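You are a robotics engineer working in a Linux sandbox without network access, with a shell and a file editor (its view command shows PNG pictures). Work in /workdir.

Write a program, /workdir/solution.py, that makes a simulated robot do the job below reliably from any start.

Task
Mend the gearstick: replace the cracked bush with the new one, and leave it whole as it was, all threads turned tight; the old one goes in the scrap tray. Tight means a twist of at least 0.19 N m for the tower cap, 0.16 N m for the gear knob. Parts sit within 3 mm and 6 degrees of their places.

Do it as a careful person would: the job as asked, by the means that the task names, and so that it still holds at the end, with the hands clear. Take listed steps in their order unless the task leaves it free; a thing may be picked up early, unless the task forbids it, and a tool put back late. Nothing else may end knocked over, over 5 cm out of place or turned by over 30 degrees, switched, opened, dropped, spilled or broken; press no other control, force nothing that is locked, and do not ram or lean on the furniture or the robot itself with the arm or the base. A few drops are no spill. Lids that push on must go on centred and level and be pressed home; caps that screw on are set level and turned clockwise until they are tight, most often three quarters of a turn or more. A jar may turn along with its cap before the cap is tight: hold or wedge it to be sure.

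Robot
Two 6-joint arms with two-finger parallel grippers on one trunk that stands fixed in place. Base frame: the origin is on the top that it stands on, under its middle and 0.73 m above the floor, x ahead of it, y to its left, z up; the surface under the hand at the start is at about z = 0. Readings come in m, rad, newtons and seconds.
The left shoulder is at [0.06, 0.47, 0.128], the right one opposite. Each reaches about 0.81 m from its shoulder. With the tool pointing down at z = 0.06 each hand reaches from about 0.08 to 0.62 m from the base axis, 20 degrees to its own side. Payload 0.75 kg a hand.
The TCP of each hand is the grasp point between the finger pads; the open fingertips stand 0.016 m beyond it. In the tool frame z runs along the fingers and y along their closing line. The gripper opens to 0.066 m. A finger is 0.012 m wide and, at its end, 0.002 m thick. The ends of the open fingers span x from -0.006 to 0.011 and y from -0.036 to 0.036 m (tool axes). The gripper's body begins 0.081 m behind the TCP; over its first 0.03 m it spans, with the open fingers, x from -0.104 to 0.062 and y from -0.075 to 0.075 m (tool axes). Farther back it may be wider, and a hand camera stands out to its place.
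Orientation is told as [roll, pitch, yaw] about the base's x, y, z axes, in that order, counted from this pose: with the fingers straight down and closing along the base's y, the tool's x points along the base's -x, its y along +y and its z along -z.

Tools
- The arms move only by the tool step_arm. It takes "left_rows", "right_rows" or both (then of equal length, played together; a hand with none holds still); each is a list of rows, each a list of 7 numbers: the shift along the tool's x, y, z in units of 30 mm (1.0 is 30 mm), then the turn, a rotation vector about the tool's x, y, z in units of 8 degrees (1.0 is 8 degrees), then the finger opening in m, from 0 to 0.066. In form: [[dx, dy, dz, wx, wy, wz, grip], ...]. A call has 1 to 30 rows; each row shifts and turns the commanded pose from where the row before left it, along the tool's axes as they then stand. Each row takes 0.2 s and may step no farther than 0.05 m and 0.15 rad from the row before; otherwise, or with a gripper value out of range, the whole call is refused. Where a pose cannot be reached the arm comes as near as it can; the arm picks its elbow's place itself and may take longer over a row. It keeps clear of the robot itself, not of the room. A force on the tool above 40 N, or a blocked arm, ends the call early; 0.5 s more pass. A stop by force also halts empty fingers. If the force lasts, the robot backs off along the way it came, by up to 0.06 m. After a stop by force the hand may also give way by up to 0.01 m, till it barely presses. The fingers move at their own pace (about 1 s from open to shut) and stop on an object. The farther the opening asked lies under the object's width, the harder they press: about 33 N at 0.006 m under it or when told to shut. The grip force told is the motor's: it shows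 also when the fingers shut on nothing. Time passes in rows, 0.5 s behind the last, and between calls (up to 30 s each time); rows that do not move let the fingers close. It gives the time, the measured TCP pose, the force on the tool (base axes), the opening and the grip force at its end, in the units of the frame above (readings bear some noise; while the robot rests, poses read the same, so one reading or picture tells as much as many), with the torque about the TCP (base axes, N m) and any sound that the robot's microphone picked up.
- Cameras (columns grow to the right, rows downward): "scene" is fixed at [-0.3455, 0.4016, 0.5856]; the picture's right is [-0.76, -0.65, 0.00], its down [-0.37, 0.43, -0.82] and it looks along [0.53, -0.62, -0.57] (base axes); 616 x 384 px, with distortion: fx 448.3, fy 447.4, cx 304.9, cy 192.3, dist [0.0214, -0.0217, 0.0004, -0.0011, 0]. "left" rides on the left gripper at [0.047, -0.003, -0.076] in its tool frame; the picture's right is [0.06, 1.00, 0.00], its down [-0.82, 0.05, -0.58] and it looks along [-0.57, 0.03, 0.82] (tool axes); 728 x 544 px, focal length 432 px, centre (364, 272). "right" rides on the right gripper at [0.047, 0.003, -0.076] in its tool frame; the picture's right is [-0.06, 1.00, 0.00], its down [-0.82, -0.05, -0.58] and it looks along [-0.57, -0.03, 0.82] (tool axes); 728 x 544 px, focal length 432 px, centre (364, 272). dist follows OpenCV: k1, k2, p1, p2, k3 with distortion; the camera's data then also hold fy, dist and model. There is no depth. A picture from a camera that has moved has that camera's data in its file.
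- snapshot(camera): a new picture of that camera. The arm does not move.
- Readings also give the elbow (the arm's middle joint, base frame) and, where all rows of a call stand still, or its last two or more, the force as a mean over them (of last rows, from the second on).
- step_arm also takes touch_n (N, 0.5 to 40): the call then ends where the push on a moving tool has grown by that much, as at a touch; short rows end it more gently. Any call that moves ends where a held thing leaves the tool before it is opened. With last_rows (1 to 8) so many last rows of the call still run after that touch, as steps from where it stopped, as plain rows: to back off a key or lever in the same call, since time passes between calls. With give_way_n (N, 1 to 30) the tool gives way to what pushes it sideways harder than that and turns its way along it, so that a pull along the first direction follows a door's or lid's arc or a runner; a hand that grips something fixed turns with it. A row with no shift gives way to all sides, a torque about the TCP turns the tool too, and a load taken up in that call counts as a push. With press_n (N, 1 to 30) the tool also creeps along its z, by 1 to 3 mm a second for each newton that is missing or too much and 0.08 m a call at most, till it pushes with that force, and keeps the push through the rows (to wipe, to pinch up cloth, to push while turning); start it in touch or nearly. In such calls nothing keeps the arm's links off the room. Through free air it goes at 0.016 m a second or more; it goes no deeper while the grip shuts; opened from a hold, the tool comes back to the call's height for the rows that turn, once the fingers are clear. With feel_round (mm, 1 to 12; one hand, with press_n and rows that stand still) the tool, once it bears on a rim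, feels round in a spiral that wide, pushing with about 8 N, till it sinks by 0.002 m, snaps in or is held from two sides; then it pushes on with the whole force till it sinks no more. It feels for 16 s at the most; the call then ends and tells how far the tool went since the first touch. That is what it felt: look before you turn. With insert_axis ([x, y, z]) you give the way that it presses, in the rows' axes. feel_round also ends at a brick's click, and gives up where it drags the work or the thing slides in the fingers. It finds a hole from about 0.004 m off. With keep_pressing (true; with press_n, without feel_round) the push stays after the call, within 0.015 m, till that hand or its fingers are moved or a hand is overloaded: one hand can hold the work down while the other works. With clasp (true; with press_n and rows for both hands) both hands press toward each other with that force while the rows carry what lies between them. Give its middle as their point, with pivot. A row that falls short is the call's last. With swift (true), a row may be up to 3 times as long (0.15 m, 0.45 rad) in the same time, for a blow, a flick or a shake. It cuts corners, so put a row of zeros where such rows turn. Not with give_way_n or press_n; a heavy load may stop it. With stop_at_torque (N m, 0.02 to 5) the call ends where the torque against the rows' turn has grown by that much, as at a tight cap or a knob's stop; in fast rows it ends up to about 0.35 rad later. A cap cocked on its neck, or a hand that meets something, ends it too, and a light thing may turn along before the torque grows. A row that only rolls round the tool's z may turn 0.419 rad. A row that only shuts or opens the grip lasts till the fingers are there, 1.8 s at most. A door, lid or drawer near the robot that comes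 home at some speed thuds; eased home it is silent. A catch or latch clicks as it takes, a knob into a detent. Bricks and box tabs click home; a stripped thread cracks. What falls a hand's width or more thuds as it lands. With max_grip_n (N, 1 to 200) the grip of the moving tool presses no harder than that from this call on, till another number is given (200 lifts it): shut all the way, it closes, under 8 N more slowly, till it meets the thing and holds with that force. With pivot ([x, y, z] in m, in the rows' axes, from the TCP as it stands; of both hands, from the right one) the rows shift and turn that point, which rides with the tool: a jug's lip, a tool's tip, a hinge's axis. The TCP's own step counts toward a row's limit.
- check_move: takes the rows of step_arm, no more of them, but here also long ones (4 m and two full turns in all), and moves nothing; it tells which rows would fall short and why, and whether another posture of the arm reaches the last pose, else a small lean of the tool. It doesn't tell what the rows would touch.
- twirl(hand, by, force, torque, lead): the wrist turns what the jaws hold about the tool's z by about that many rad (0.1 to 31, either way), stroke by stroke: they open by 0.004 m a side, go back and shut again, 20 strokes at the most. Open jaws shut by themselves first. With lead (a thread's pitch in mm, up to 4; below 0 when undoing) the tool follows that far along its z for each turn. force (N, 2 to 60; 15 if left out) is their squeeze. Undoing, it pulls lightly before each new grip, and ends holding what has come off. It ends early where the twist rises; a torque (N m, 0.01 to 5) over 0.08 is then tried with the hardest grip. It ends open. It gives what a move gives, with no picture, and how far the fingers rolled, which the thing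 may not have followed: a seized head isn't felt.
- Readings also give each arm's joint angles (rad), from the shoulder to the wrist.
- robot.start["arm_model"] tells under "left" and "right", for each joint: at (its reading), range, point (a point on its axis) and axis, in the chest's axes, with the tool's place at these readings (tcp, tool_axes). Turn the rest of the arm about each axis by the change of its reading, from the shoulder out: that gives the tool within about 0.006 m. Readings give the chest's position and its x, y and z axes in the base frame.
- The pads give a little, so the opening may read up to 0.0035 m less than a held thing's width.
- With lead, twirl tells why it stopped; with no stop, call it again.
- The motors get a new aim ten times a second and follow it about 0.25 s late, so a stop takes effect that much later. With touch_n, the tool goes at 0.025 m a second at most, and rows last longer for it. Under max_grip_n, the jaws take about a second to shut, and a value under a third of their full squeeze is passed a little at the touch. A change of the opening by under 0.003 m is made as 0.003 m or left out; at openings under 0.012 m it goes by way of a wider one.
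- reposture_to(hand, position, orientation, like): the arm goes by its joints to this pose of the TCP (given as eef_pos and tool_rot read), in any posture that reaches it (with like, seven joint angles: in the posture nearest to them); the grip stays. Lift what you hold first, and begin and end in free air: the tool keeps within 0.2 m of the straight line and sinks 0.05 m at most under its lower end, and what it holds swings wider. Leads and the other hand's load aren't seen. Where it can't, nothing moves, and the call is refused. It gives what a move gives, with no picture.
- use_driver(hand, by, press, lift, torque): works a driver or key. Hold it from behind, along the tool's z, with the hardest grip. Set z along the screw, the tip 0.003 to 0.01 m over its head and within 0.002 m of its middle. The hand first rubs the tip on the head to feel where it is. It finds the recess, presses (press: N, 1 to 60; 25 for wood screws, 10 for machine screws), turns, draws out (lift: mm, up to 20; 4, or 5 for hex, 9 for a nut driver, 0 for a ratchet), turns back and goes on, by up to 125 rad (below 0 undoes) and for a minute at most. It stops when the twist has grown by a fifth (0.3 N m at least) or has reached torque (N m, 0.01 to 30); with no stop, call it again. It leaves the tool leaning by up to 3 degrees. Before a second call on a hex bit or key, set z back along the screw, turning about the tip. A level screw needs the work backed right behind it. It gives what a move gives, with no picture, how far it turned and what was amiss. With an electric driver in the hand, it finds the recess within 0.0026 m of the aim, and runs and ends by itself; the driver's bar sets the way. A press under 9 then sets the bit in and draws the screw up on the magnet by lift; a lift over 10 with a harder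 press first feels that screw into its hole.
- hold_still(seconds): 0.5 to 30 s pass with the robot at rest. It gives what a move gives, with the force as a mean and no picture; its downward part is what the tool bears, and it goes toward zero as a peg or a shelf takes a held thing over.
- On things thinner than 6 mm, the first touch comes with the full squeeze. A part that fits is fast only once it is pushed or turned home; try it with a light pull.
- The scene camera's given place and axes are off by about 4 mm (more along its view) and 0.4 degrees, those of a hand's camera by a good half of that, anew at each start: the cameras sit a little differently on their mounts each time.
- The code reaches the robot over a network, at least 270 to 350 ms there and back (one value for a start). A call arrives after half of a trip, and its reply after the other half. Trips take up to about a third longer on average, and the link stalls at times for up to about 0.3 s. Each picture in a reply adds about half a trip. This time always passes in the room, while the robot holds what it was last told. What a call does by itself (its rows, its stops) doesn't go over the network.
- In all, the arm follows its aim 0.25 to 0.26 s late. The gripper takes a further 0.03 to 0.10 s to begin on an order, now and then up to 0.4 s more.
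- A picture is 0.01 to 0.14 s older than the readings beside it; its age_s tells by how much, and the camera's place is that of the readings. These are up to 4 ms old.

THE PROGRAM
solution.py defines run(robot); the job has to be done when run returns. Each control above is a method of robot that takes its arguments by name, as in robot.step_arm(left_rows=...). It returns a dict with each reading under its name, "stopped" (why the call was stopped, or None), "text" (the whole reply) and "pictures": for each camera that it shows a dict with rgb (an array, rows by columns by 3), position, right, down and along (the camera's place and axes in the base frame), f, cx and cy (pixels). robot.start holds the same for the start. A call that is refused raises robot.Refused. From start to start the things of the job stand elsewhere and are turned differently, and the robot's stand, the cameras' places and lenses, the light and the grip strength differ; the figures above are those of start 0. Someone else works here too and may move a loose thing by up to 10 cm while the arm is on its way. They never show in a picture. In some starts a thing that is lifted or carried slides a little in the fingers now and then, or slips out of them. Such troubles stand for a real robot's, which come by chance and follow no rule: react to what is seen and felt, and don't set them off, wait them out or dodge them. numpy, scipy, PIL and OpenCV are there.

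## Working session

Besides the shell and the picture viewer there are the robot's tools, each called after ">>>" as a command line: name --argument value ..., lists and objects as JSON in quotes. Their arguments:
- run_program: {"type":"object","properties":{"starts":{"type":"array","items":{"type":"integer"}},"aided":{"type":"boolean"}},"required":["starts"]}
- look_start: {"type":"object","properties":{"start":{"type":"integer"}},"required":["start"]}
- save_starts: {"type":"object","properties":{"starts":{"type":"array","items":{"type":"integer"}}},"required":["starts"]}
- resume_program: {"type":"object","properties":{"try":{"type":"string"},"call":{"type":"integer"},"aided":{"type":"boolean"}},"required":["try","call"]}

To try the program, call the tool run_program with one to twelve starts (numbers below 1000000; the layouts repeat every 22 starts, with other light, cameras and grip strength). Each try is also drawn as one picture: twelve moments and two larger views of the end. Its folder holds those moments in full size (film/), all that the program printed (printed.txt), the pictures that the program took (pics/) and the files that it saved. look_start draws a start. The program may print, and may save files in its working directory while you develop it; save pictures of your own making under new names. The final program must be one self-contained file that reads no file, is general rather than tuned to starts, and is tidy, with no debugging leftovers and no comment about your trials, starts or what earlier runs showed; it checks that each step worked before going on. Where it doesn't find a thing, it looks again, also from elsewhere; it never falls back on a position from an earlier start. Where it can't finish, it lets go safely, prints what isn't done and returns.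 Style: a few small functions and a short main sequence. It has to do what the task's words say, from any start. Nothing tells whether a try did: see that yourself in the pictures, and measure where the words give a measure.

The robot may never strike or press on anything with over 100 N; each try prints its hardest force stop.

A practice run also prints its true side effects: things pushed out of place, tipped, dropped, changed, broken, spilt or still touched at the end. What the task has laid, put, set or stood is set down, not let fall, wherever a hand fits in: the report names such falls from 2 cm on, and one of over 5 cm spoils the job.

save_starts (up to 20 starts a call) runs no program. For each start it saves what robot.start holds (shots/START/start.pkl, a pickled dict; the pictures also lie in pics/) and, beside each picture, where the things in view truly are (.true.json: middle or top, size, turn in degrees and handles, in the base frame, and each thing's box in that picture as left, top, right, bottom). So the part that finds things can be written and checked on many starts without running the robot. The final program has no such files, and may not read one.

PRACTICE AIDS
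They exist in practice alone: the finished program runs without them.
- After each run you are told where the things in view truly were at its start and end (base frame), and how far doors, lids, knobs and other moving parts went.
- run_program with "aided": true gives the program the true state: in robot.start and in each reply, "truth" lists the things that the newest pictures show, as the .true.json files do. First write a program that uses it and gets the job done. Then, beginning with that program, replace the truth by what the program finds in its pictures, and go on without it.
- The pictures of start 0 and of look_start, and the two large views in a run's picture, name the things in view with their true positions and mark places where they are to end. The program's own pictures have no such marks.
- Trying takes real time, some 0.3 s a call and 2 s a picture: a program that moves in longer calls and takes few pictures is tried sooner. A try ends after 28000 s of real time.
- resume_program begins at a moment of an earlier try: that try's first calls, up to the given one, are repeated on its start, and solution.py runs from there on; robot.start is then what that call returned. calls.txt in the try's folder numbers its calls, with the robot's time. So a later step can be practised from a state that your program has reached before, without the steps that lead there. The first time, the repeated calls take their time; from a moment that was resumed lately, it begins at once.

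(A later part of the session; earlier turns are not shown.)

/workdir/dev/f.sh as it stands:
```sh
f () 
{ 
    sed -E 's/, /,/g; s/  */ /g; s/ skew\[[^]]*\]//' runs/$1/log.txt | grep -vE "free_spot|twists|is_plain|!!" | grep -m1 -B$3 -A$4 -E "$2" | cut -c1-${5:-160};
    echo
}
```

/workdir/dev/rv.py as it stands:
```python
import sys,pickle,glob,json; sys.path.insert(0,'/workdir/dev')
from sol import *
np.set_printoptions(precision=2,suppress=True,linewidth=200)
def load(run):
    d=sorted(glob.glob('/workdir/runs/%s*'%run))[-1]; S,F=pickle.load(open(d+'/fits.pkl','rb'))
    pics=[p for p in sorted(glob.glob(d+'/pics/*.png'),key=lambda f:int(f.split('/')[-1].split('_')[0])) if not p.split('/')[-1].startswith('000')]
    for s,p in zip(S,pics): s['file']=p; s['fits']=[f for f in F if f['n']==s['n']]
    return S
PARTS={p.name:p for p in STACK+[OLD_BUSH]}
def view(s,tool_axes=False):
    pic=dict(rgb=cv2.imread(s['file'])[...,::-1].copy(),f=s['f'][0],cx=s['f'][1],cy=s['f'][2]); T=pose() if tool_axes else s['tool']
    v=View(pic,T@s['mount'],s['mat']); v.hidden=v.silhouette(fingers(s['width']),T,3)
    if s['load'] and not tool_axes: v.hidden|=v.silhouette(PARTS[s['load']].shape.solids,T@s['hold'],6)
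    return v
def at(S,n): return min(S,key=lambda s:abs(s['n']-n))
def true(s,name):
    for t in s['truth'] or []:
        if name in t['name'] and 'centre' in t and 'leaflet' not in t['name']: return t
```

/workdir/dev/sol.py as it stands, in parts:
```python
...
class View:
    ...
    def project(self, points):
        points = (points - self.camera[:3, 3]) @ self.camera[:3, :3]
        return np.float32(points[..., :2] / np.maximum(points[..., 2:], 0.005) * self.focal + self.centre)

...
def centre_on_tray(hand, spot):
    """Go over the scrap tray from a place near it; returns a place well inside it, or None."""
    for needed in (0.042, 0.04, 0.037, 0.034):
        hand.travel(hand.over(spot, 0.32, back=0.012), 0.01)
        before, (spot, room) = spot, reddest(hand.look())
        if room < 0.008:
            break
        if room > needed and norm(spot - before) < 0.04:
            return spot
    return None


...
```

>>> run_program --starts '[337,1034,1050,1085,1031,1090,1100,1018,1017,1002,1082,1087]'

```text
start 337: the program ran to its end; ended at 1377 s after 951 calls; force stops 0; side effects: none; picture: runs/060_start337/film.png
truly, at the start (base frame, m): gearstick middle [0.18, -0.015, 0.031], turned -90.0 degrees; gear lever rod middle [0.18, -0.015, 0.093], turned -90.0 degrees; new bush middle [0.185, 0.155, 0.019], turned 116.0 degrees; lever gaiter middle [0.18, -0.015, 0.113], turned -90.0 degrees; tower cap middle [0.18, -0.015, 0.077], turned -90.0 degrees; gear knob middle [0.18, -0.015, 0.169], turned -90.0 degrees; scrap tray top [0.097, -0.251, 0.004], turned 107.0 degrees; gearstick leaflet middle [0.538, 0.079, 0.133], turned -104.0 degrees; scrap tray middle [0.097, -0.251, 0.018], turned -73.0 degrees; yellow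 test lead middle [0.353, -0.48, 0.003]; spare parts board middle [0.162, 0.219, 0.005], turned -109.0 degrees; yellow plug middle [0.509, -0.46, 0.007], turned 90.0 degrees; blue test lead middle [0.353, -0.54, 0.003]; yellow plug middle [0.509, -0.5, 0.007], turned 90.0 degrees; blue plug middle [0.509, -0.52, 0.007], turned 90.0 degrees; red test lead middle [0.353, 0.45, 0.003]
truly, at the end (base frame, m): gearstick middle [0.18, -0.015, 0.031], turned -90.0 degrees; gear lever rod middle [0.18, -0.015, 0.093], turned -91.0 degrees; lever gaiter middle [0.18, -0.014, 0.113], turned -88.0 degrees; tower cap middle [0.18, -0.015, 0.077], turned 142.0 degrees; gear knob middle [0.18, -0.015, 0.169], turned 29.0 degrees; cracked bush middle [0.089, -0.227, 0.014], turned -89.0 degrees; scrap tray top [0.097, -0.251, 0.004], turned 107.0 degrees; red test lead middle [0.353, 0.45, 0.003]; spare parts board middle [0.162, 0.219, 0.005], turned -109.0 degrees; yellow test lead middle [0.353, -0.48, 0.003]; green test lead middle [0.353, 0.51, 0.003]; scrap tray middle [0.097, -0.251, 0.018], turned -73.0 degrees; blue test lead middle [0.353, -0.54, 0.003]; red plug middle [0.509, 0.43, 0.007], turned 90.0 degrees; yellow plug middle [0.509, -0.46, 0.007], turned 90.0 degrees; white test lead middle [0.353, 0.57, 0.003]
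The gearstick is mended.

start 1034: the program ran to its end; ended at 1281 s after 936 calls; force stops 0; side effects: none; picture: runs/060_start1034/film.png
truly, at the start (base frame, m): gearstick middle [0.18, -0.015, 0.031], turned -90.0 degrees; new bush middle [0.116, 0.21, 0.019], turned -60.0 degrees; lever gaiter middle [0.18, -0.015, 0.113], turned -90.0 degrees; tower cap middle [0.18, -0.015, 0.077], turned -90.0 degrees; gear knob middle [0.18, -0.015, 0.169], turned -90.0 degrees; yellow test lead middle [0.353, -0.48, 0.003]; blue test lead middle [0.353, -0.54, 0.003]; yellow plug middle [0.509, -0.46, 0.007], turned 90.0 degrees; yellow plug middle [0.509, -0.5, 0.007], turned 90.0 degrees; blue plug middle [0.509, -0.52, 0.007], turned 90.0 degrees; blue plug middle [0.509, -0.56, 0.007], turned 90.0 degrees; gearstick leaflet middle [0.549, -0.11, 0.133], turned -78.0 degrees; spare parts board middle [0.176, 0.254, 0.005], turned -69.0 degrees; scrap tray middle [0.156, -0.307, 0.018], turned -116.0 degrees
truly, at the end (base frame, m): gearstick middle [0.179, -0.01, 0.031], turned -89.0 degrees; gear lever rod middle [0.179, -0.01, 0.093], turned -92.0 degrees; lever gaiter middle [0.179, -0.01, 0.113], turned -87.0 degrees; tower cap middle [0.179, -0.01, 0.077], turned 133.0 degrees; gear knob middle [0.179, -0.01, 0.169], turned 24.0 degrees; cracked bush middle [0.16, -0.294, 0.014], turned -104.0 degrees; scrap tray top [0.156, -0.307, 0.004], turned 64.0 degrees; spare parts board middle [0.176, 0.254, 0.005], turned -69.0 degrees; scrap tray middle [0.156, -0.307, 0.018], turned -116.0 degrees; red test lead middle [0.353, 0.45, 0.003]; yellow test lead middle [0.353, -0.48, 0.003]; green test lead middle [0.353, 0.51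, 0.003]; blue test lead middle [0.353, -0.54, 0.003]; red plug middle [0.509, 0.43, 0.007], turned 90.0 degrees; yellow plug middle [0.509, -0.46, 0.007], turned 90.0 degrees; white test lead middle [0.353, 0.57, 0.003]
The gearstick is mended.

start 1050: the program ran to its end; ended at 1439 s after 957 calls; force stops 0; side effects: none; picture: runs/060_start1050/film.png
truly, at the start (base frame, m): gearstick middle [0.13, -0.015, 0.031], turned -90.0 degrees; gear lever rod middle [0.13, -0.015, 0.093], turned -90.0 degrees; new bush middle [0.142, 0.161, 0.019], turned -159.0 degrees; lever gaiter middle [0.13, -0.015, 0.113], turned -90.0 degrees; tower cap middle [0.13, -0.015, 0.077], turned -90.0 degrees; gear knob middle [0.13, -0.015, 0.169], turned -90.0 degrees; scrap tray top [0.162, -0.195, 0.004], turned 101.0 degrees; gearstick leaflet middle [0.504, 0.042, 0.133], turned -107.0 degrees; scrap tray middle [0.162, -0.195, 0.018], turned -79.0 degrees; spare parts board middle [0.071, 0.226, 0.005], turned -64.0 degrees; yellow test lead middle [0.303, -0.48, 0.003]; yellow plug middle [0.459, -0.46, 0.007], turned 90.0 degrees; yellow plug middle [0.459, -0.5, 0.007], turned 90.0 degrees; blue test lead middle [0.303, -0.54, 0.003]; blue plug middle [0.459, -0.52, 0.007], turned 90.0 degrees; blue plug middle [0.459, -0.56, 0.007], turned 90.0 degrees
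truly, at the end (base frame, m): gearstick middle [0.131, -0.013, 0.031], turned -89.0 degrees; gear lever rod middle [0.131, -0.013, 0.093], turned -91.0 degrees; lever gaiter middle [0.13, -0.013, 0.113], turned -93.0 degrees; tower cap middle [0.131, -0.013, 0.077], turned -134.0 degrees; gear knob middle [0.131, -0.013, 0.169], turned -75.0 degrees; cracked bush middle [0.158, -0.169, 0.014], turned -95.0 degrees; scrap tray top [0.162, -0.195, 0.004], turned 101.0 degrees; red test lead middle [0.303, 0.45, 0.003]; yellow test lead middle [0.303, -0.48, 0.003]; scrap tray middle [0.162, -0.195, 0.018], turned -79.0 degrees; green test lead middle [0.303, 0.51, 0.003]; red plug middle [0.459, 0.43, 0.007], turned 90.0 degrees; yellow plug middle [0.459, -0.46, 0.007], turned 90.0 degrees; blue test lead middle [0.303, -0.54, 0.003]; red plug middle [0.459, 0.47, 0.007], turned 90.0 degrees; green plug middle [0.459, 0.49, 0.007], turned 90.0 degrees
The gearstick is mended.

start 1085: the program ran to its end; ended at 1311 s after 926 calls; force stops 0; side effects: none; picture: runs/060_start1085/film.png
truly, at the start (base frame, m): gearstick middle [0.18, -0.015, 0.031], turned -90.0 degrees; gear lever rod middle [0.18, -0.015, 0.093], turned -90.0 degrees; new bush middle [0.185, 0.155, 0.019], turned 116.0 degrees; lever gaiter middle [0.18, -0.015, 0.113], turned -90.0 degrees; tower cap middle [0.18, -0.015, 0.077], turned -90.0 degrees; gear knob middle [0.18, -0.015, 0.169], turned -90.0 degrees; scrap tray top [0.097, -0.251, 0.004], turned 107.0 degrees; gearstick leaflet middle [0.538, 0.079, 0.133], turned -104.0 degrees; spare parts board middle [0.162, 0.219, 0.005], turned -109.0 degrees; scrap tray middle [0.097, -0.251, 0.018],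 turned -73.0 degrees; yellow test lead middle [0.353, -0.48, 0.003]; yellow plug middle [0.509, -0.46, 0.007], turned 90.0 degrees; blue test lead middle [0.353, -0.54, 0.003]; yellow plug middle [0.509, -0.5, 0.007], turned 90.0 degrees; blue plug middle [0.509, -0.52, 0.007], turned 90.0 degrees
truly, at the end (base frame, m): gearstick middle [0.18, -0.013, 0.031], turned -89.0 degrees; gear lever rod middle [0.18, -0.013, 0.093], turned -90.0 degrees; lever gaiter middle [0.18, -0.012, 0.113], turned -92.0 degrees; tower cap middle [0.18, -0.013, 0.077], turned 143.0 degrees; gear knob middle [0.18, -0.013, 0.169], turned 26.0 degrees; cracked bush middle [0.087, -0.231, 0.014], turned -88.0 degrees; scrap tray top [0.097, -0.251, 0.004], turned 107.0 degrees; red test lead middle [0.353, 0.45, 0.003]; spare parts board middle [0.162, 0.219, 0.005], turned -109.0 degrees; yellow test lead middle [0.353, -0.48, 0.003]; green test lead middle [0.353, 0.51, 0.003]; scrap tray middle [0.097, -0.251, 0.018], turned -73.0 degrees; blue test lead middle [0.353, -0.54, 0.003]; red plug middle [0.509, 0.43, 0.007], turned 90.0 degrees; yellow plug middle [0.509, -0.46, 0.007], turned 90.0 degrees; white test lead middle [0.353, 0.57, 0.003]
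The gearstick is mended.

start 1031: the program ran to its end; ended at 1413 s after 1003 calls; force stops 0; side effects: none; picture: runs/060_start1031/film.png
truly, at the start (base frame, m): gearstick middle [0.13, -0.015, 0.031], turned -90.0 degrees; new bush middle [0.019, 0.123, 0.016], turned 79.0 degrees; lever gaiter middle [0.13, -0.015, 0.113], turned -90.0 degrees; tower cap middle [0.13, -0.015, 0.077], turned -90.0 degrees; gear knob middle [0.13, -0.015, 0.169], turned -90.0 degrees; scrap tray top [0.025, -0.211, 0.004], turned 88.0 degrees; red plug middle [0.459, 0.47, 0.007], turned 90.0 degrees; green plug middle [0.459, 0.49, 0.007], turned 90.0 degrees; red plug middle [0.459, 0.43, 0.007], turned 90.0 degrees; green plug middle [0.459, 0.53, 0.007], turned 90.0 degrees; yellow plug middle [0.459, -0.46, 0.007], turned 90.0 degrees; white plug middle [0.459, 0.55, 0.007], turned 90.0 degrees; red test lead middle [0.303, 0.45, 0.003]; green test lead middle [0.303, 0.51, 0.003]; yellow plug middle [0.459, -0.5, 0.007], turned 90.0 degrees; white plug middle [0.459, 0.59, 0.007], turned 90.0 degrees
truly, at the end (base frame, m): gearstick middle [0.129, -0.007, 0.031], turned -89.0 degrees; gear lever rod middle [0.129, -0.007, 0.093], turned -91.0 degrees; lever gaiter middle [0.129, -0.006, 0.113], turned -91.0 degrees; tower cap middle [0.129, -0.007, 0.077], turned -172.0 degrees; gear knob middle [0.129, -0.007, 0.169], turned 26.0 degrees; cracked bush middle [0.027, -0.176, 0.014], turned -80.0 degrees; scrap tray top [0.025, -0.211, 0.004], turned 88.0 degrees; red test lead middle [0.303, 0.45, 0.003]; yellow test lead middle [0.303, -0.48, 0.003]; green test lead middle [0.303, 0.51, 0.003]; red plug middle [0.459, 0.43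, 0.007], turned 90.0 degrees; red plug middle [0.459, 0.47, 0.007], turned 90.0 degrees; yellow plug middle [0.459, -0.46, 0.007], turned 90.0 degrees; blue test lead middle [0.303, -0.54, 0.003]; green plug middle [0.459, 0.49, 0.007], turned 90.0 degrees; spare parts board middle [0.095, 0.239, 0.005], turned -82.0 degrees
The gearstick is mended.

start 1090: the program ran to its end; ended at 1434 s after 963 calls; force stops 0; side effects: none; picture: runs/060_start1090/film.png
truly, at the start (base frame, m): gearstick middle [0.13, -0.015, 0.031], turned -90.0 degrees; gear lever rod middle [0.13, -0.015, 0.093], turned -90.0 degrees; new bush middle [0.054, 0.243, 0.019], turned 148.0 degrees; lever gaiter middle [0.13, -0.015, 0.113], turned -90.0 degrees; tower cap middle [0.13, -0.015, 0.077], turned -90.0 degrees; gear knob middle [0.13, -0.015, 0.169], turned -90.0 degrees; scrap tray top [0.153, -0.304, 0.004], turned 129.0 degrees; yellow plug middle [0.459, -0.46, 0.007], turned 90.0 degrees; red plug middle [0.459, 0.47, 0.007], turned 90.0 degrees; green plug middle [0.459, 0.49, 0.007], turned 90.0 degrees; yellow plug middle [0.459, -0.5, 0.007], turned 90.0 degrees; red plug middle [0.459, 0.43, 0.007], turned 90.0 degrees; blue plug middle [0.459, -0.52, 0.007], turned 90.0 degrees; green plug middle [0.459, 0.53, 0.007], turned 90.0 degrees; yellow test lead middle [0.303, -0.48, 0.003]; white plug middle [0.459, 0.55, 0.007], turned 90.0 degrees
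truly, at the end (base frame, m): gearstick middle [0.13, -0.014, 0.031], turned -90.0 degrees; gear lever rod middle [0.13, -0.014, 0.093], turned -92.0 degrees; lever gaiter middle [0.129, -0.014, 0.113], turned -161.0 degrees; tower cap middle [0.13, -0.014, 0.077], turned 131.0 degrees; gear knob middle [0.13, -0.014, 0.169], turned 27.0 degrees; cracked bush middle [0.145, -0.281, 0.014], turned -112.0 degrees; scrap tray top [0.153, -0.304, 0.004], turned 129.0 degrees; red test lead middle [0.303, 0.45, 0.003]; scrap tray middle [0.153, -0.304, 0.018], turned -51.0 degrees; yellow test lead middle [0.303, -0.48, 0.003]; spare parts board middle [0.137, 0.239, 0.005], turned -89.0 degrees; green test lead middle [0.303, 0.51, 0.003]; red plug middle [0.459, 0.43, 0.007], turned 90.0 degrees; yellow plug middle [0.459, -0.46, 0.007], turned 90.0 degrees; red plug middle [0.459, 0.47, 0.007], turned 90.0 degrees; blue test lead middle [0.303, -0.54, 0.003]
The gearstick is mended.

start 1100: the program ran to its end; ended at 1489 s after 1017 calls; force stops 0; side effects: none; picture: runs/060_start1100/film.png
truly, at the start (base frame, m): gearstick middle [0.18, -0.015, 0.031], turned -90.0 degrees; new bush middle [0.116, 0.21, 0.019], turned -60.0 degrees; lever gaiter middle [0.18, -0.015, 0.113], turned -90.0 degrees; tower cap middle [0.18, -0.015, 0.077], turned -90.0 degrees; gear knob middle [0.18, -0.015, 0.169], turned -90.0 degrees; yellow test lead middle [0.353, -0.48, 0.003]; blue test lead middle [0.353, -0.54, 0.003]; yellow plug middle [0.509, -0.46, 0.007], turned 90.0 degrees; yellow plug middle [0.509, -0.5, 0.007], turned 90.0 degrees; blue plug middle [0.509, -0.52, 0.007], turned 90.0 degrees; blue plug middle [0.509, -0.56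, 0.007], turned 90.0 degrees; gearstick leaflet middle [0.549, -0.11, 0.133], turned -78.0 degrees; spare parts board middle [0.176, 0.254, 0.005], turned -69.0 degrees; scrap tray middle [0.156, -0.307, 0.018], turned -116.0 degrees
truly, at the end (base frame, m): gearstick middle [0.179, -0.006, 0.031], turned -88.0 degrees; gear lever rod middle [0.179, -0.006, 0.093], turned -91.0 degrees; lever gaiter middle [0.178, -0.006, 0.113], turned -88.0 degrees; tower cap middle [0.179, -0.006, 0.077], turned 137.0 degrees; gear knob middle [0.179, -0.006, 0.169], turned -22.0 degrees; cracked bush middle [0.169, -0.281, 0.014], turned -104.0 degrees; scrap tray top [0.156, -0.307, 0.004], turned 64.0 degrees; spare parts board middle [0.176, 0.254, 0.005], turned -69.0 degrees; scrap tray middle [0.156, -0.307, 0.018], turned -116.0 degrees; red test lead middle [0.353, 0.45, 0.003]; yellow test lead middle [0.353, -0.48, 0.003]; green test lead middle [0.353, 0.51, 0.003]; blue test lead middle [0.353, -0.54, 0.003]; red plug middle [0.509, 0.43, 0.007], turned 90.0 degrees; yellow plug middle [0.509, -0.46, 0.007], turned 90.0 degrees; white test lead middle [0.353, 0.57, 0.003]
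Trouble (put on the gear knob): the gear knob is not as it was seen
The gearstick is mended.

start 1018: the program ran to its end; ended at 1318 s after 956 calls; force stops 0; side effects: none; picture: runs/060_start1018/film.png
truly, at the start (base frame, m): gearstick middle [0.18, -0.015, 0.031], turned -90.0 degrees; new bush middle [0.064, 0.175, 0.016], turned -88.0 degrees; lever gaiter middle [0.18, -0.015, 0.113], turned -90.0 degrees; tower cap middle [0.18, -0.015, 0.077], turned -90.0 degrees; gear knob middle [0.18, -0.015, 0.169], turned -90.0 degrees; scrap tray top [0.199, -0.296, 0.004], turned 71.0 degrees; gearstick leaflet middle [0.527, -0.027, 0.133], turned -85.0 degrees; scrap tray middle [0.199, -0.296, 0.018], turned -109.0 degrees; spare parts board middle [0.14, 0.268, 0.005], turned -66.0 degrees; yellow test lead middle [0.353, -0.48, 0.003]
truly, at the end (base frame, m): gearstick middle [0.179, -0.013, 0.031], turned -90.0 degrees; gear lever rod middle [0.179, -0.013, 0.093], turned -92.0 degrees; lever gaiter middle [0.179, -0.013, 0.113], turned -88.0 degrees; tower cap middle [0.179, -0.013, 0.077], turned 134.0 degrees; gear knob middle [0.179, -0.013, 0.169], turned 24.0 degrees; cracked bush middle [0.215, -0.269, 0.014], turned -118.0 degrees; scrap tray top [0.199, -0.296, 0.004], turned 71.0 degrees; scrap tray middle [0.199, -0.296, 0.018], turned -109.0 degrees; spare parts board middle [0.14, 0.268, 0.005], turned -66.0 degrees; yellow test lead middle [0.353, -0.48, 0.003]; blue test lead middle [0.353, -0.54, 0.003]; red plug middle [0.509, 0.43, 0.007], turned 90.0 degrees; yellow plug middle [0.509, -0.46, 0.007], turned 90.0 degrees; yellow plug middle [0.509, -0.5, 0.007], turned 90.0 degrees; blue plug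 middle [0.509, -0.52, 0.007], turned 90.0 degrees; blue plug middle [0.509, -0.56, 0.007], turned 90.0 degrees
The gearstick is mended.

start 1017: the program ran to its end; ended at 1409 s after 947 calls; force stops 0; side effects: none; picture: runs/060_start1017/film.png
truly, at the start (base frame, m): gearstick middle [0.18, 0.035, 0.031], turned -90.0 degrees; gear lever rod middle [0.18, 0.035, 0.093], turned -90.0 degrees; new bush middle [0.047, 0.193, 0.01], turned -48.0 degrees; lever gaiter middle [0.18, 0.035, 0.113], turned -90.0 degrees; tower cap middle [0.18, 0.035, 0.077], turned -90.0 degrees; gear knob middle [0.18, 0.035, 0.169], turned -90.0 degrees; scrap tray top [0.14, -0.181, 0.004], turned 105.0 degrees; gearstick leaflet middle [0.542, -0.066, 0.133], turned -88.0 degrees; scrap tray middle [0.14, -0.181, 0.018], turned -75.0 degrees; spare parts board middle [0.187, 0.26, 0.005], turned -116.0 degrees; yellow test lead middle [0.353, -0.43, 0.003]; red test lead middle [0.353, 0.5, 0.003]; red plug middle [0.509, 0.48, 0.007], turned 90.0 degrees; yellow plug middle [0.509, -0.41, 0.007], turned 90.0 degrees; blue test lead middle [0.353, -0.49, 0.003]; yellow plug middle [0.509, -0.45, 0.007], turned 90.0 degrees
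truly, at the end (base frame, m): gearstick middle [0.18, 0.041, 0.031], turned -89.0 degrees; gear lever rod middle [0.18, 0.041, 0.093], turned -91.0 degrees; lever gaiter middle [0.18, 0.042, 0.113], turned -88.0 degrees; tower cap middle [0.18, 0.041, 0.077], turned 125.0 degrees; gear knob middle [0.18, 0.041, 0.169], turned -49.0 degrees; cracked bush middle [0.136, -0.163, 0.014], turned -89.0 degrees; scrap tray top [0.14, -0.181, 0.004], turned 105.0 degrees; spare parts board middle [0.187, 0.259, 0.005], turned -116.0 degrees; yellow test lead middle [0.353, -0.43, 0.003]; blue test lead middle [0.353, -0.49, 0.003]; scrap tray middle [0.14, -0.181, 0.018], turned -75.0 degrees; yellow plug middle [0.509, -0.41, 0.007], turned 90.0 degrees; yellow plug middle [0.509, -0.45, 0.007], turned 90.0 degrees; blue plug middle [0.509, -0.47, 0.007], turned 90.0 degrees; blue plug middle [0.509, -0.51, 0.007], turned 90.0 degrees; gearstick leaflet middle [0.542, -0.066, 0.133], turned -88.0 degrees
Trouble (put on the spring): the spring is not as it was seen
The gearstick is mended.

start 1002: the program ran to its end; ended at 1406 s after 992 calls; force stops 0; side effects: none; picture: runs/060_start1002/film.png
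truly, at the start (base frame, m): gearstick middle [0.13, -0.015, 0.031], turned -90.0 degrees; new bush middle [0.054, 0.243, 0.019], turned 148.0 degrees; lever gaiter middle [0.13, -0.015, 0.113], turned -90.0 degrees; tower cap middle [0.13, -0.015, 0.077], turned -90.0 degrees; gear knob middle [0.13, -0.015, 0.169], turned -90.0 degrees; scrap tray top [0.153, -0.304, 0.004], turned 129.0 degrees; yellow plug middle [0.459, -0.46, 0.007], turned 90.0 degrees; red plug middle [0.459, 0.47, 0.007], turned 90.0 degrees; green plug middle [0.459, 0.49, 0.007], turned 90.0 degrees; yellow plug middle [0.459, -0.5, 0.007], turned 90.0 degrees; red plug middle [0.459, 0.43, 0.007], turned 90.0 degrees; blue plug middle [0.459, -0.52, 0.007], turned 90.0 degrees; green plug middle [0.459, 0.53, 0.007], turned 90.0 degrees; yellow test lead middle [0.303, -0.48, 0.003]; white plug middle [0.459, 0.55, 0.007], turned 90.0 degrees; red test lead middle [0.303, 0.45, 0.003]
truly, at the end (base frame, m): gearstick middle [0.13, -0.015, 0.031], turned -90.0 degrees; gear lever rod middle [0.13, -0.015, 0.093], turned -92.0 degrees; lever gaiter middle [0.13, -0.014, 0.113], turned -90.0 degrees; tower cap middle [0.13, -0.015, 0.077], turned 130.0 degrees; gear knob middle [0.13, -0.015, 0.169], turned 27.0 degrees; cracked bush middle [0.138, -0.286, 0.014], turned -111.0 degrees; scrap tray top [0.153, -0.304, 0.004], turned 129.0 degrees; red test lead middle [0.303, 0.45, 0.003]; scrap tray middle [0.153, -0.304, 0.018], turned -51.0 degrees; yellow test lead middle [0.303, -0.48, 0.003]; spare parts board middle [0.137, 0.239, 0.005], turned -89.0 degrees; green test lead middle [0.303, 0.51, 0.003]; red plug middle [0.459, 0.47, 0.007], turned 90.0 degrees; yellow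 plug middle [0.459, -0.46, 0.007], turned 90.0 degrees; gearstick leaflet middle [0.496, -0.123, 0.133], turned -88.0 degrees; blue test lead middle [0.303, -0.54, 0.003]
The gearstick is mended.

start 1082: the program ran to its end; ended at 1481 s after 978 calls; force stops 0; side effects: none; picture: runs/060_start1082/film.png
truly, at the start (base frame, m): gearstick middle [0.18, 0.035, 0.031], turned -90.0 degrees; gear lever rod middle [0.18, 0.035, 0.093], turned -90.0 degrees; new bush middle [0.107, 0.165, 0.015], turned -35.0 degrees; lever gaiter middle [0.18, 0.035, 0.113], turned -90.0 degrees; tower cap middle [0.18, 0.035, 0.077], turned -90.0 degrees; gear knob middle [0.18, 0.035, 0.169], turned -90.0 degrees; scrap tray top [0.146, -0.264, 0.004], turned 95.0 degrees; gearstick leaflet middle [0.565, -0.017, 0.133], turned -107.0 degrees; spare parts board middle [0.199, 0.273, 0.005], turned -77.0 degrees; scrap tray middle [0.146, -0.264, 0.018], turned -85.0 degrees; yellow test lead middle [0.353, -0.43, 0.003]; yellow plug middle [0.509, -0.41, 0.007], turned 90.0 degrees; blue test lead middle [0.353, -0.49, 0.003]; yellow plug middle [0.509, -0.45, 0.007], turned 90.0 degrees; blue plug middle [0.509, -0.47, 0.007], turned 90.0 degrees
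truly, at the end (base frame, m): gearstick middle [0.18, 0.04, 0.031], turned -89.0 degrees; gear lever rod middle [0.18, 0.04, 0.093], turned -91.0 degrees; lever gaiter middle [0.18, 0.04, 0.113], turned -88.0 degrees; tower cap middle [0.18, 0.04, 0.077], turned -70.0 degrees; gear knob middle [0.18, 0.04, 0.169], turned 24.0 degrees; cracked bush middle [0.153, -0.228, 0.014], turned -88.0 degrees; scrap tray top [0.146, -0.264, 0.004], turned 95.0 degrees; spare parts board middle [0.198, 0.274, 0.005], turned -77.0 degrees; yellow test lead middle [0.353, -0.43, 0.003]; scrap tray middle [0.146, -0.264, 0.018], turned -85.0 degrees; blue test lead middle [0.353, -0.49, 0.003]; red test lead middle [0.353, 0.5, 0.003]; yellow plug middle [0.509, -0.41, 0.007], turned 90.0 degrees; green test lead middle [0.353, 0.56, 0.003]; yellow plug middle [0.509, -0.45, 0.007], turned 90.0 degrees; blue plug middle [0.509, -0.47, 0.007], turned 90.0 degrees
Trouble (put on the tower cap): the tower cap is not as it was seen
Trouble (put on the tower cap): the tower cap has slid in the fingers
The gearstick is mended.

start 1087: the program ran to its end; ended at 1413 s after 959 calls; force stops 0; side effects: none; picture: runs/060_start1087/film.png
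truly, at the start (base frame, m): gearstick middle [0.13, -0.015, 0.031], turned -90.0 degrees; new bush middle [0.161, 0.2, 0.019], turned 136.0 degrees; lever gaiter middle [0.13, -0.015, 0.113], turned -90.0 degrees; tower cap middle [0.13, -0.015, 0.077], turned -90.0 degrees; gear knob middle [0.13, -0.015, 0.169], turned -90.0 degrees; scrap tray top [0.147, -0.249, 0.004], turned 122.0 degrees; red plug middle [0.459, 0.47, 0.007], turned 90.0 degrees; green plug middle [0.459, 0.49, 0.007], turned 90.0 degrees; red plug middle [0.459, 0.43, 0.007], turned 90.0 degrees; green plug middle [0.459, 0.53, 0.007], turned 90.0 degrees; white plug middle [0.459, 0.55, 0.007], turned 90.0 degrees; red test lead middle [0.303, 0.45, 0.003]; green test lead middle [0.303, 0.51, 0.003]; white plug middle [0.459, 0.59, 0.007], turned 90.0 degrees; white test lead middle [0.303, 0.57, 0.003]; scrap tray middle [0.147, -0.249, 0.018], turned -58.0 degrees
truly, at the end (base frame, m): gearstick middle [0.13, -0.014, 0.031], turned -90.0 degrees; gear lever rod middle [0.13, -0.015, 0.093], turned -92.0 degrees; lever gaiter middle [0.13, -0.014, 0.113], turned -89.0 degrees; tower cap middle [0.13, -0.014, 0.077], turned 132.0 degrees; gear knob middle [0.13, -0.015, 0.169], turned 27.0 degrees; cracked bush middle [0.143, -0.222, 0.014], turned -96.0 degrees; scrap tray top [0.147, -0.249, 0.004], turned 122.0 degrees; red test lead middle [0.303, 0.45, 0.003]; yellow test lead middle [0.303, -0.48, 0.003]; scrap tray middle [0.147, -0.249, 0.018], turned -58.0 degrees; green test lead middle [0.303, 0.51, 0.003]; red plug middle [0.459, 0.43, 0.007], turned 90.0 degrees; yellow plug middle [0.459, -0.46, 0.007], turned 90.0 degrees; spare parts board middle [0.105, 0.22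, 0.005], turned -100.0 degrees; blue test lead middle [0.303, -0.54, 0.003]; red plug middle [0.459, 0.47, 0.007], turned 90.0 degrees
The gearstick is mended.
```

```bash
cd /workdir; . dev/f.sh; for s in 1100 1017 1082; do f 060_start$s "not as it was seen" 6 0 170;  sed -E 's/, /,/g; s/  */ /g' runs/060_start$s/log.txt | grep -A14 "not as it was seen" | grep find_part | head -2 | cut -c1-150; done; f 060_start1082 "has slid" 5 0 170; for s in runs/060*; do echo -n "$(basename $s): "; grep twists $s/log.txt | awk '{for(i=1;i<=NF;i++) if($i=="l"||$i=="r"){ if($(i-1)>0.4) printf "%s %s %s %s %s %s | ",$(i-6),$(i-5),$(i-4),$(i-3),$(i-2),$(i-1)}}'; echo; done; grep -h "reddest" runs/060*/log.txt | sed -E 's/.*\] ([0-9]*) .*/\1/' | tr '\n' ' '
```

```text
 747 1126 find_part gear knob [250.8 121.0 24.8] ax[0.2 1.2 88.8] 
 747 1126 pick_up gear knob left
 749 1129 choose wrist1 lean0 short0
 753 1135 find_part gear knob [252.9 116.0 22.3] ax[-1.1 1.8 87.9] 
 754 1135 choose wrist1 lean0 short0
 756 1139 find_part gear knob None 
 756 1139 MISHAP the gear knob is not as it was seen

 762 1150 find_part gear knob [327.8 156.5 20.2] ax[-0.7 1.1 88.7] 
 769 1161 find_part gear knob [328.7 154.4 22.9] ax[-1.3 0.8 88.5] 
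 412 653 find_part spring [78.2 138.5 8.0] ax[-1.8 -0.3 88.2] 
 412 653 pick_up spring left
 414 657 choose wrist-18 lean0 short0
 417 662 find_part spring [76.4 133.9 8.4] ax[-0.7 0.2 89.3] 
 418 662 choose wrist-33 lean0 short0
 422 670 find_part spring None 
 422 670 MISHAP the spring is not as it was seen

 430 685 find_part spring None 
 433 692 find_part spring [3.1 109.9 17.6] ax[1.0 -2.1 87.7] 
 457 733 unhook left
 458 733 locate sc0.79 g[188.5 46.9] yaw1.2 sag-1.3 
 460 740 find_part tower cap [265.4 261.6 35.2] ax[-2.8 0.1 87.2] 
 460 740 pick_up tower cap left
 462 743 choose wrist30 lean0 short0
 465 748 find_part tower cap None 
 465 748 MISHAP the tower cap is not as it was seen

 472 760 find_part tower cap [244.0 285.0 23.4] ax[-10.6 0.0 79.4] 
 478 769 find_part tower cap [236.1 281.0 33.2] ax[0.1 0.1 89.8] 
 483 778 find_part tower cap [235.9 281.1 33.1] ax[0.3 0.2 89.7] 
 487 788 grasp l p[235.8 282.0 42.8] w51.5 Fz4 Mz-0.12 q7 -0.64
 489 790 check_hold [-1.4 0.0 10.5] tilt0.1 sc0.65 c0.68 l p[236.4 282.4 80.5] w51.5 Fz-6 Mz0.12 q7 -0.64 
 489 790 lower_onto_lever tower cap left
 494 803 check_hold [0.7 0.0 15.5] tilt-0.6 sc0.72 c0.90 l p[188.8 45.3 216.1] w51.5 Fz4 Mz-0.11 q7 2.95 
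 494 803 MISHAP the tower cap has slid in the fingers

060_start1002: 0.31 0.37 0.40 0.47 0.47 0.58 | 0.16 0.18 0.33 0.40 0.42 0.68 | 
060_start1017: 0.21 0.23 0.34 0.38 0.42 0.50 | 0.23 0.32 0.37 0.44 0.50 1.18 | 
060_start1018: 0.14 0.19 0.36 0.42 0.45 0.63 | 0.23 0.29 0.41 0.40 0.42 0.78 | 
060_start1031: 0.18 0.18 0.42 0.43 0.49 0.51 | 0.26 0.26 0.32 0.41 0.41 0.87 | 
060_start1034: 0.18 0.35 0.43 0.41 0.49 0.70 | 0.21 0.34 0.38 0.42 0.44 1.04 | 
060_start1050: 0.14 0.14 0.12 0.34 0.39 0.45 | 949 1420 twists 0.36 0.41 0.71 | 
060_start1082: 0.30 0.36 0.41 0.43 0.44 0.50 | 0.11 0.22 0.37 0.41 0.41 0.67 | 
060_start1085: 0.19 0.21 0.27 0.37 0.39 0.47 | 0.26 0.30 0.39 0.45 0.45 0.71 | 
060_start1087: 0.29 0.30 0.42 0.46 0.44 0.65 | 0.09 0.22 0.39 0.40 0.43 0.93 | 
060_start1090: 0.24 0.34 0.38 0.38 0.44 0.51 | 0.26 0.30 0.31 0.38 0.42 0.50 | 
060_start1100: 0.16 0.36 0.41 0.47 0.52 0.67 | 0.27 0.31 0.45 0.43 0.43 1.10 | 
060_start337: 0.16 0.09 0.25 0.32 0.36 0.46 | 0.25 0.31 0.35 0.44 0.45 0.81 | 
17 26 32 32 32 58 48 46 56 55 44 34 39 39 39 39 39 39 32 36 36 36 36 36 36 36 36 18 29 32 32 32 55 52 43 57 50 46 38 39 39 39 39 39 39 30 34 34 34 34 58 54 44 41 41 41 42 17 26 31 31 31 58 48 43 20 31 35 35 35 39 39 39 30 34 34 34 34 58 53 42 
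```

```bash
cd /workdir/dev; cat > /tmp/t.py <<'EOF'
from rv import *
for d in sorted(glob.glob('/workdir/runs/060*')):
    S=load(d.split('/')[-1]); s=[s for s in S if s['load']=='cracked bush' and s['tool'][2,3]>0.3][-1]
    v=view(s); T=s['tool']; f=-T[:3,0]*(1,1,0); k=np.arange(-0.08,0.12,0.001)
    P=np.c_[(T[:3,3]+k[:,None]*f)[:,:2],np.full(len(k),0.035)]; u=v.project(P).astype(int)
    ok=(u[:,1]>=0)&(v.hidden[np.clip(u[:,1],0,543),u[:,0]]==0)
    print('%.0f..%.0f'%(k[ok][0]*1e3,k[ok][-1]*1e3),end='  ')
EOF
PYTHONPATH=.:$PYTHONPATH python3 /tmp/t.py; cd ..; dev/V 060_start1082 460 465 472 -s 0.6
```

```text
-25..67  -23..65  -30..70  -24..71  -25..59  -24..67  -26..70  -23..62  -28..72  -22..62  -28..65  -22..61  
```

View /workdir/pics/m.png

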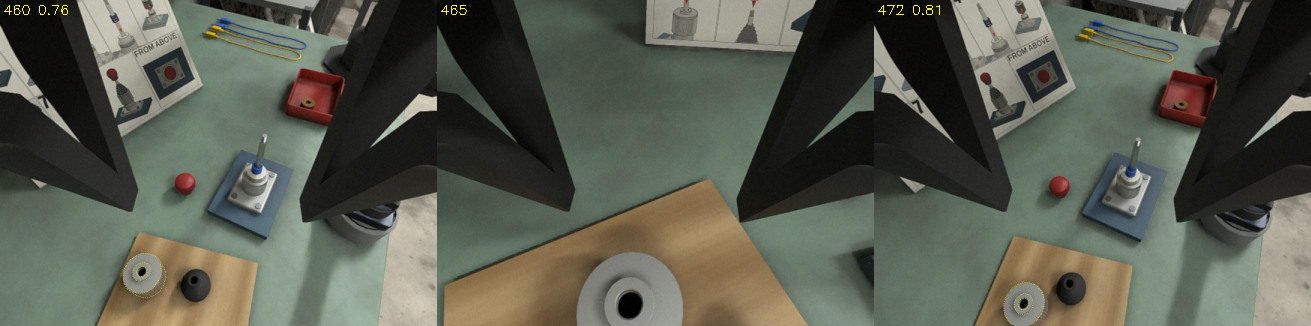

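```bash
cd /workdir; sed -i 's/hand.over(spot, 0.32, back=0.012), 0.01)/hand.over(spot, 0.32, back=0.021), 0.01)/' dev/sol.py; grep -n "back=0.021" dev/sol.py; dev/mk
```

```text
1081:        hand.travel(hand.over(spot, 0.32, back=0.021), 0.01)
```

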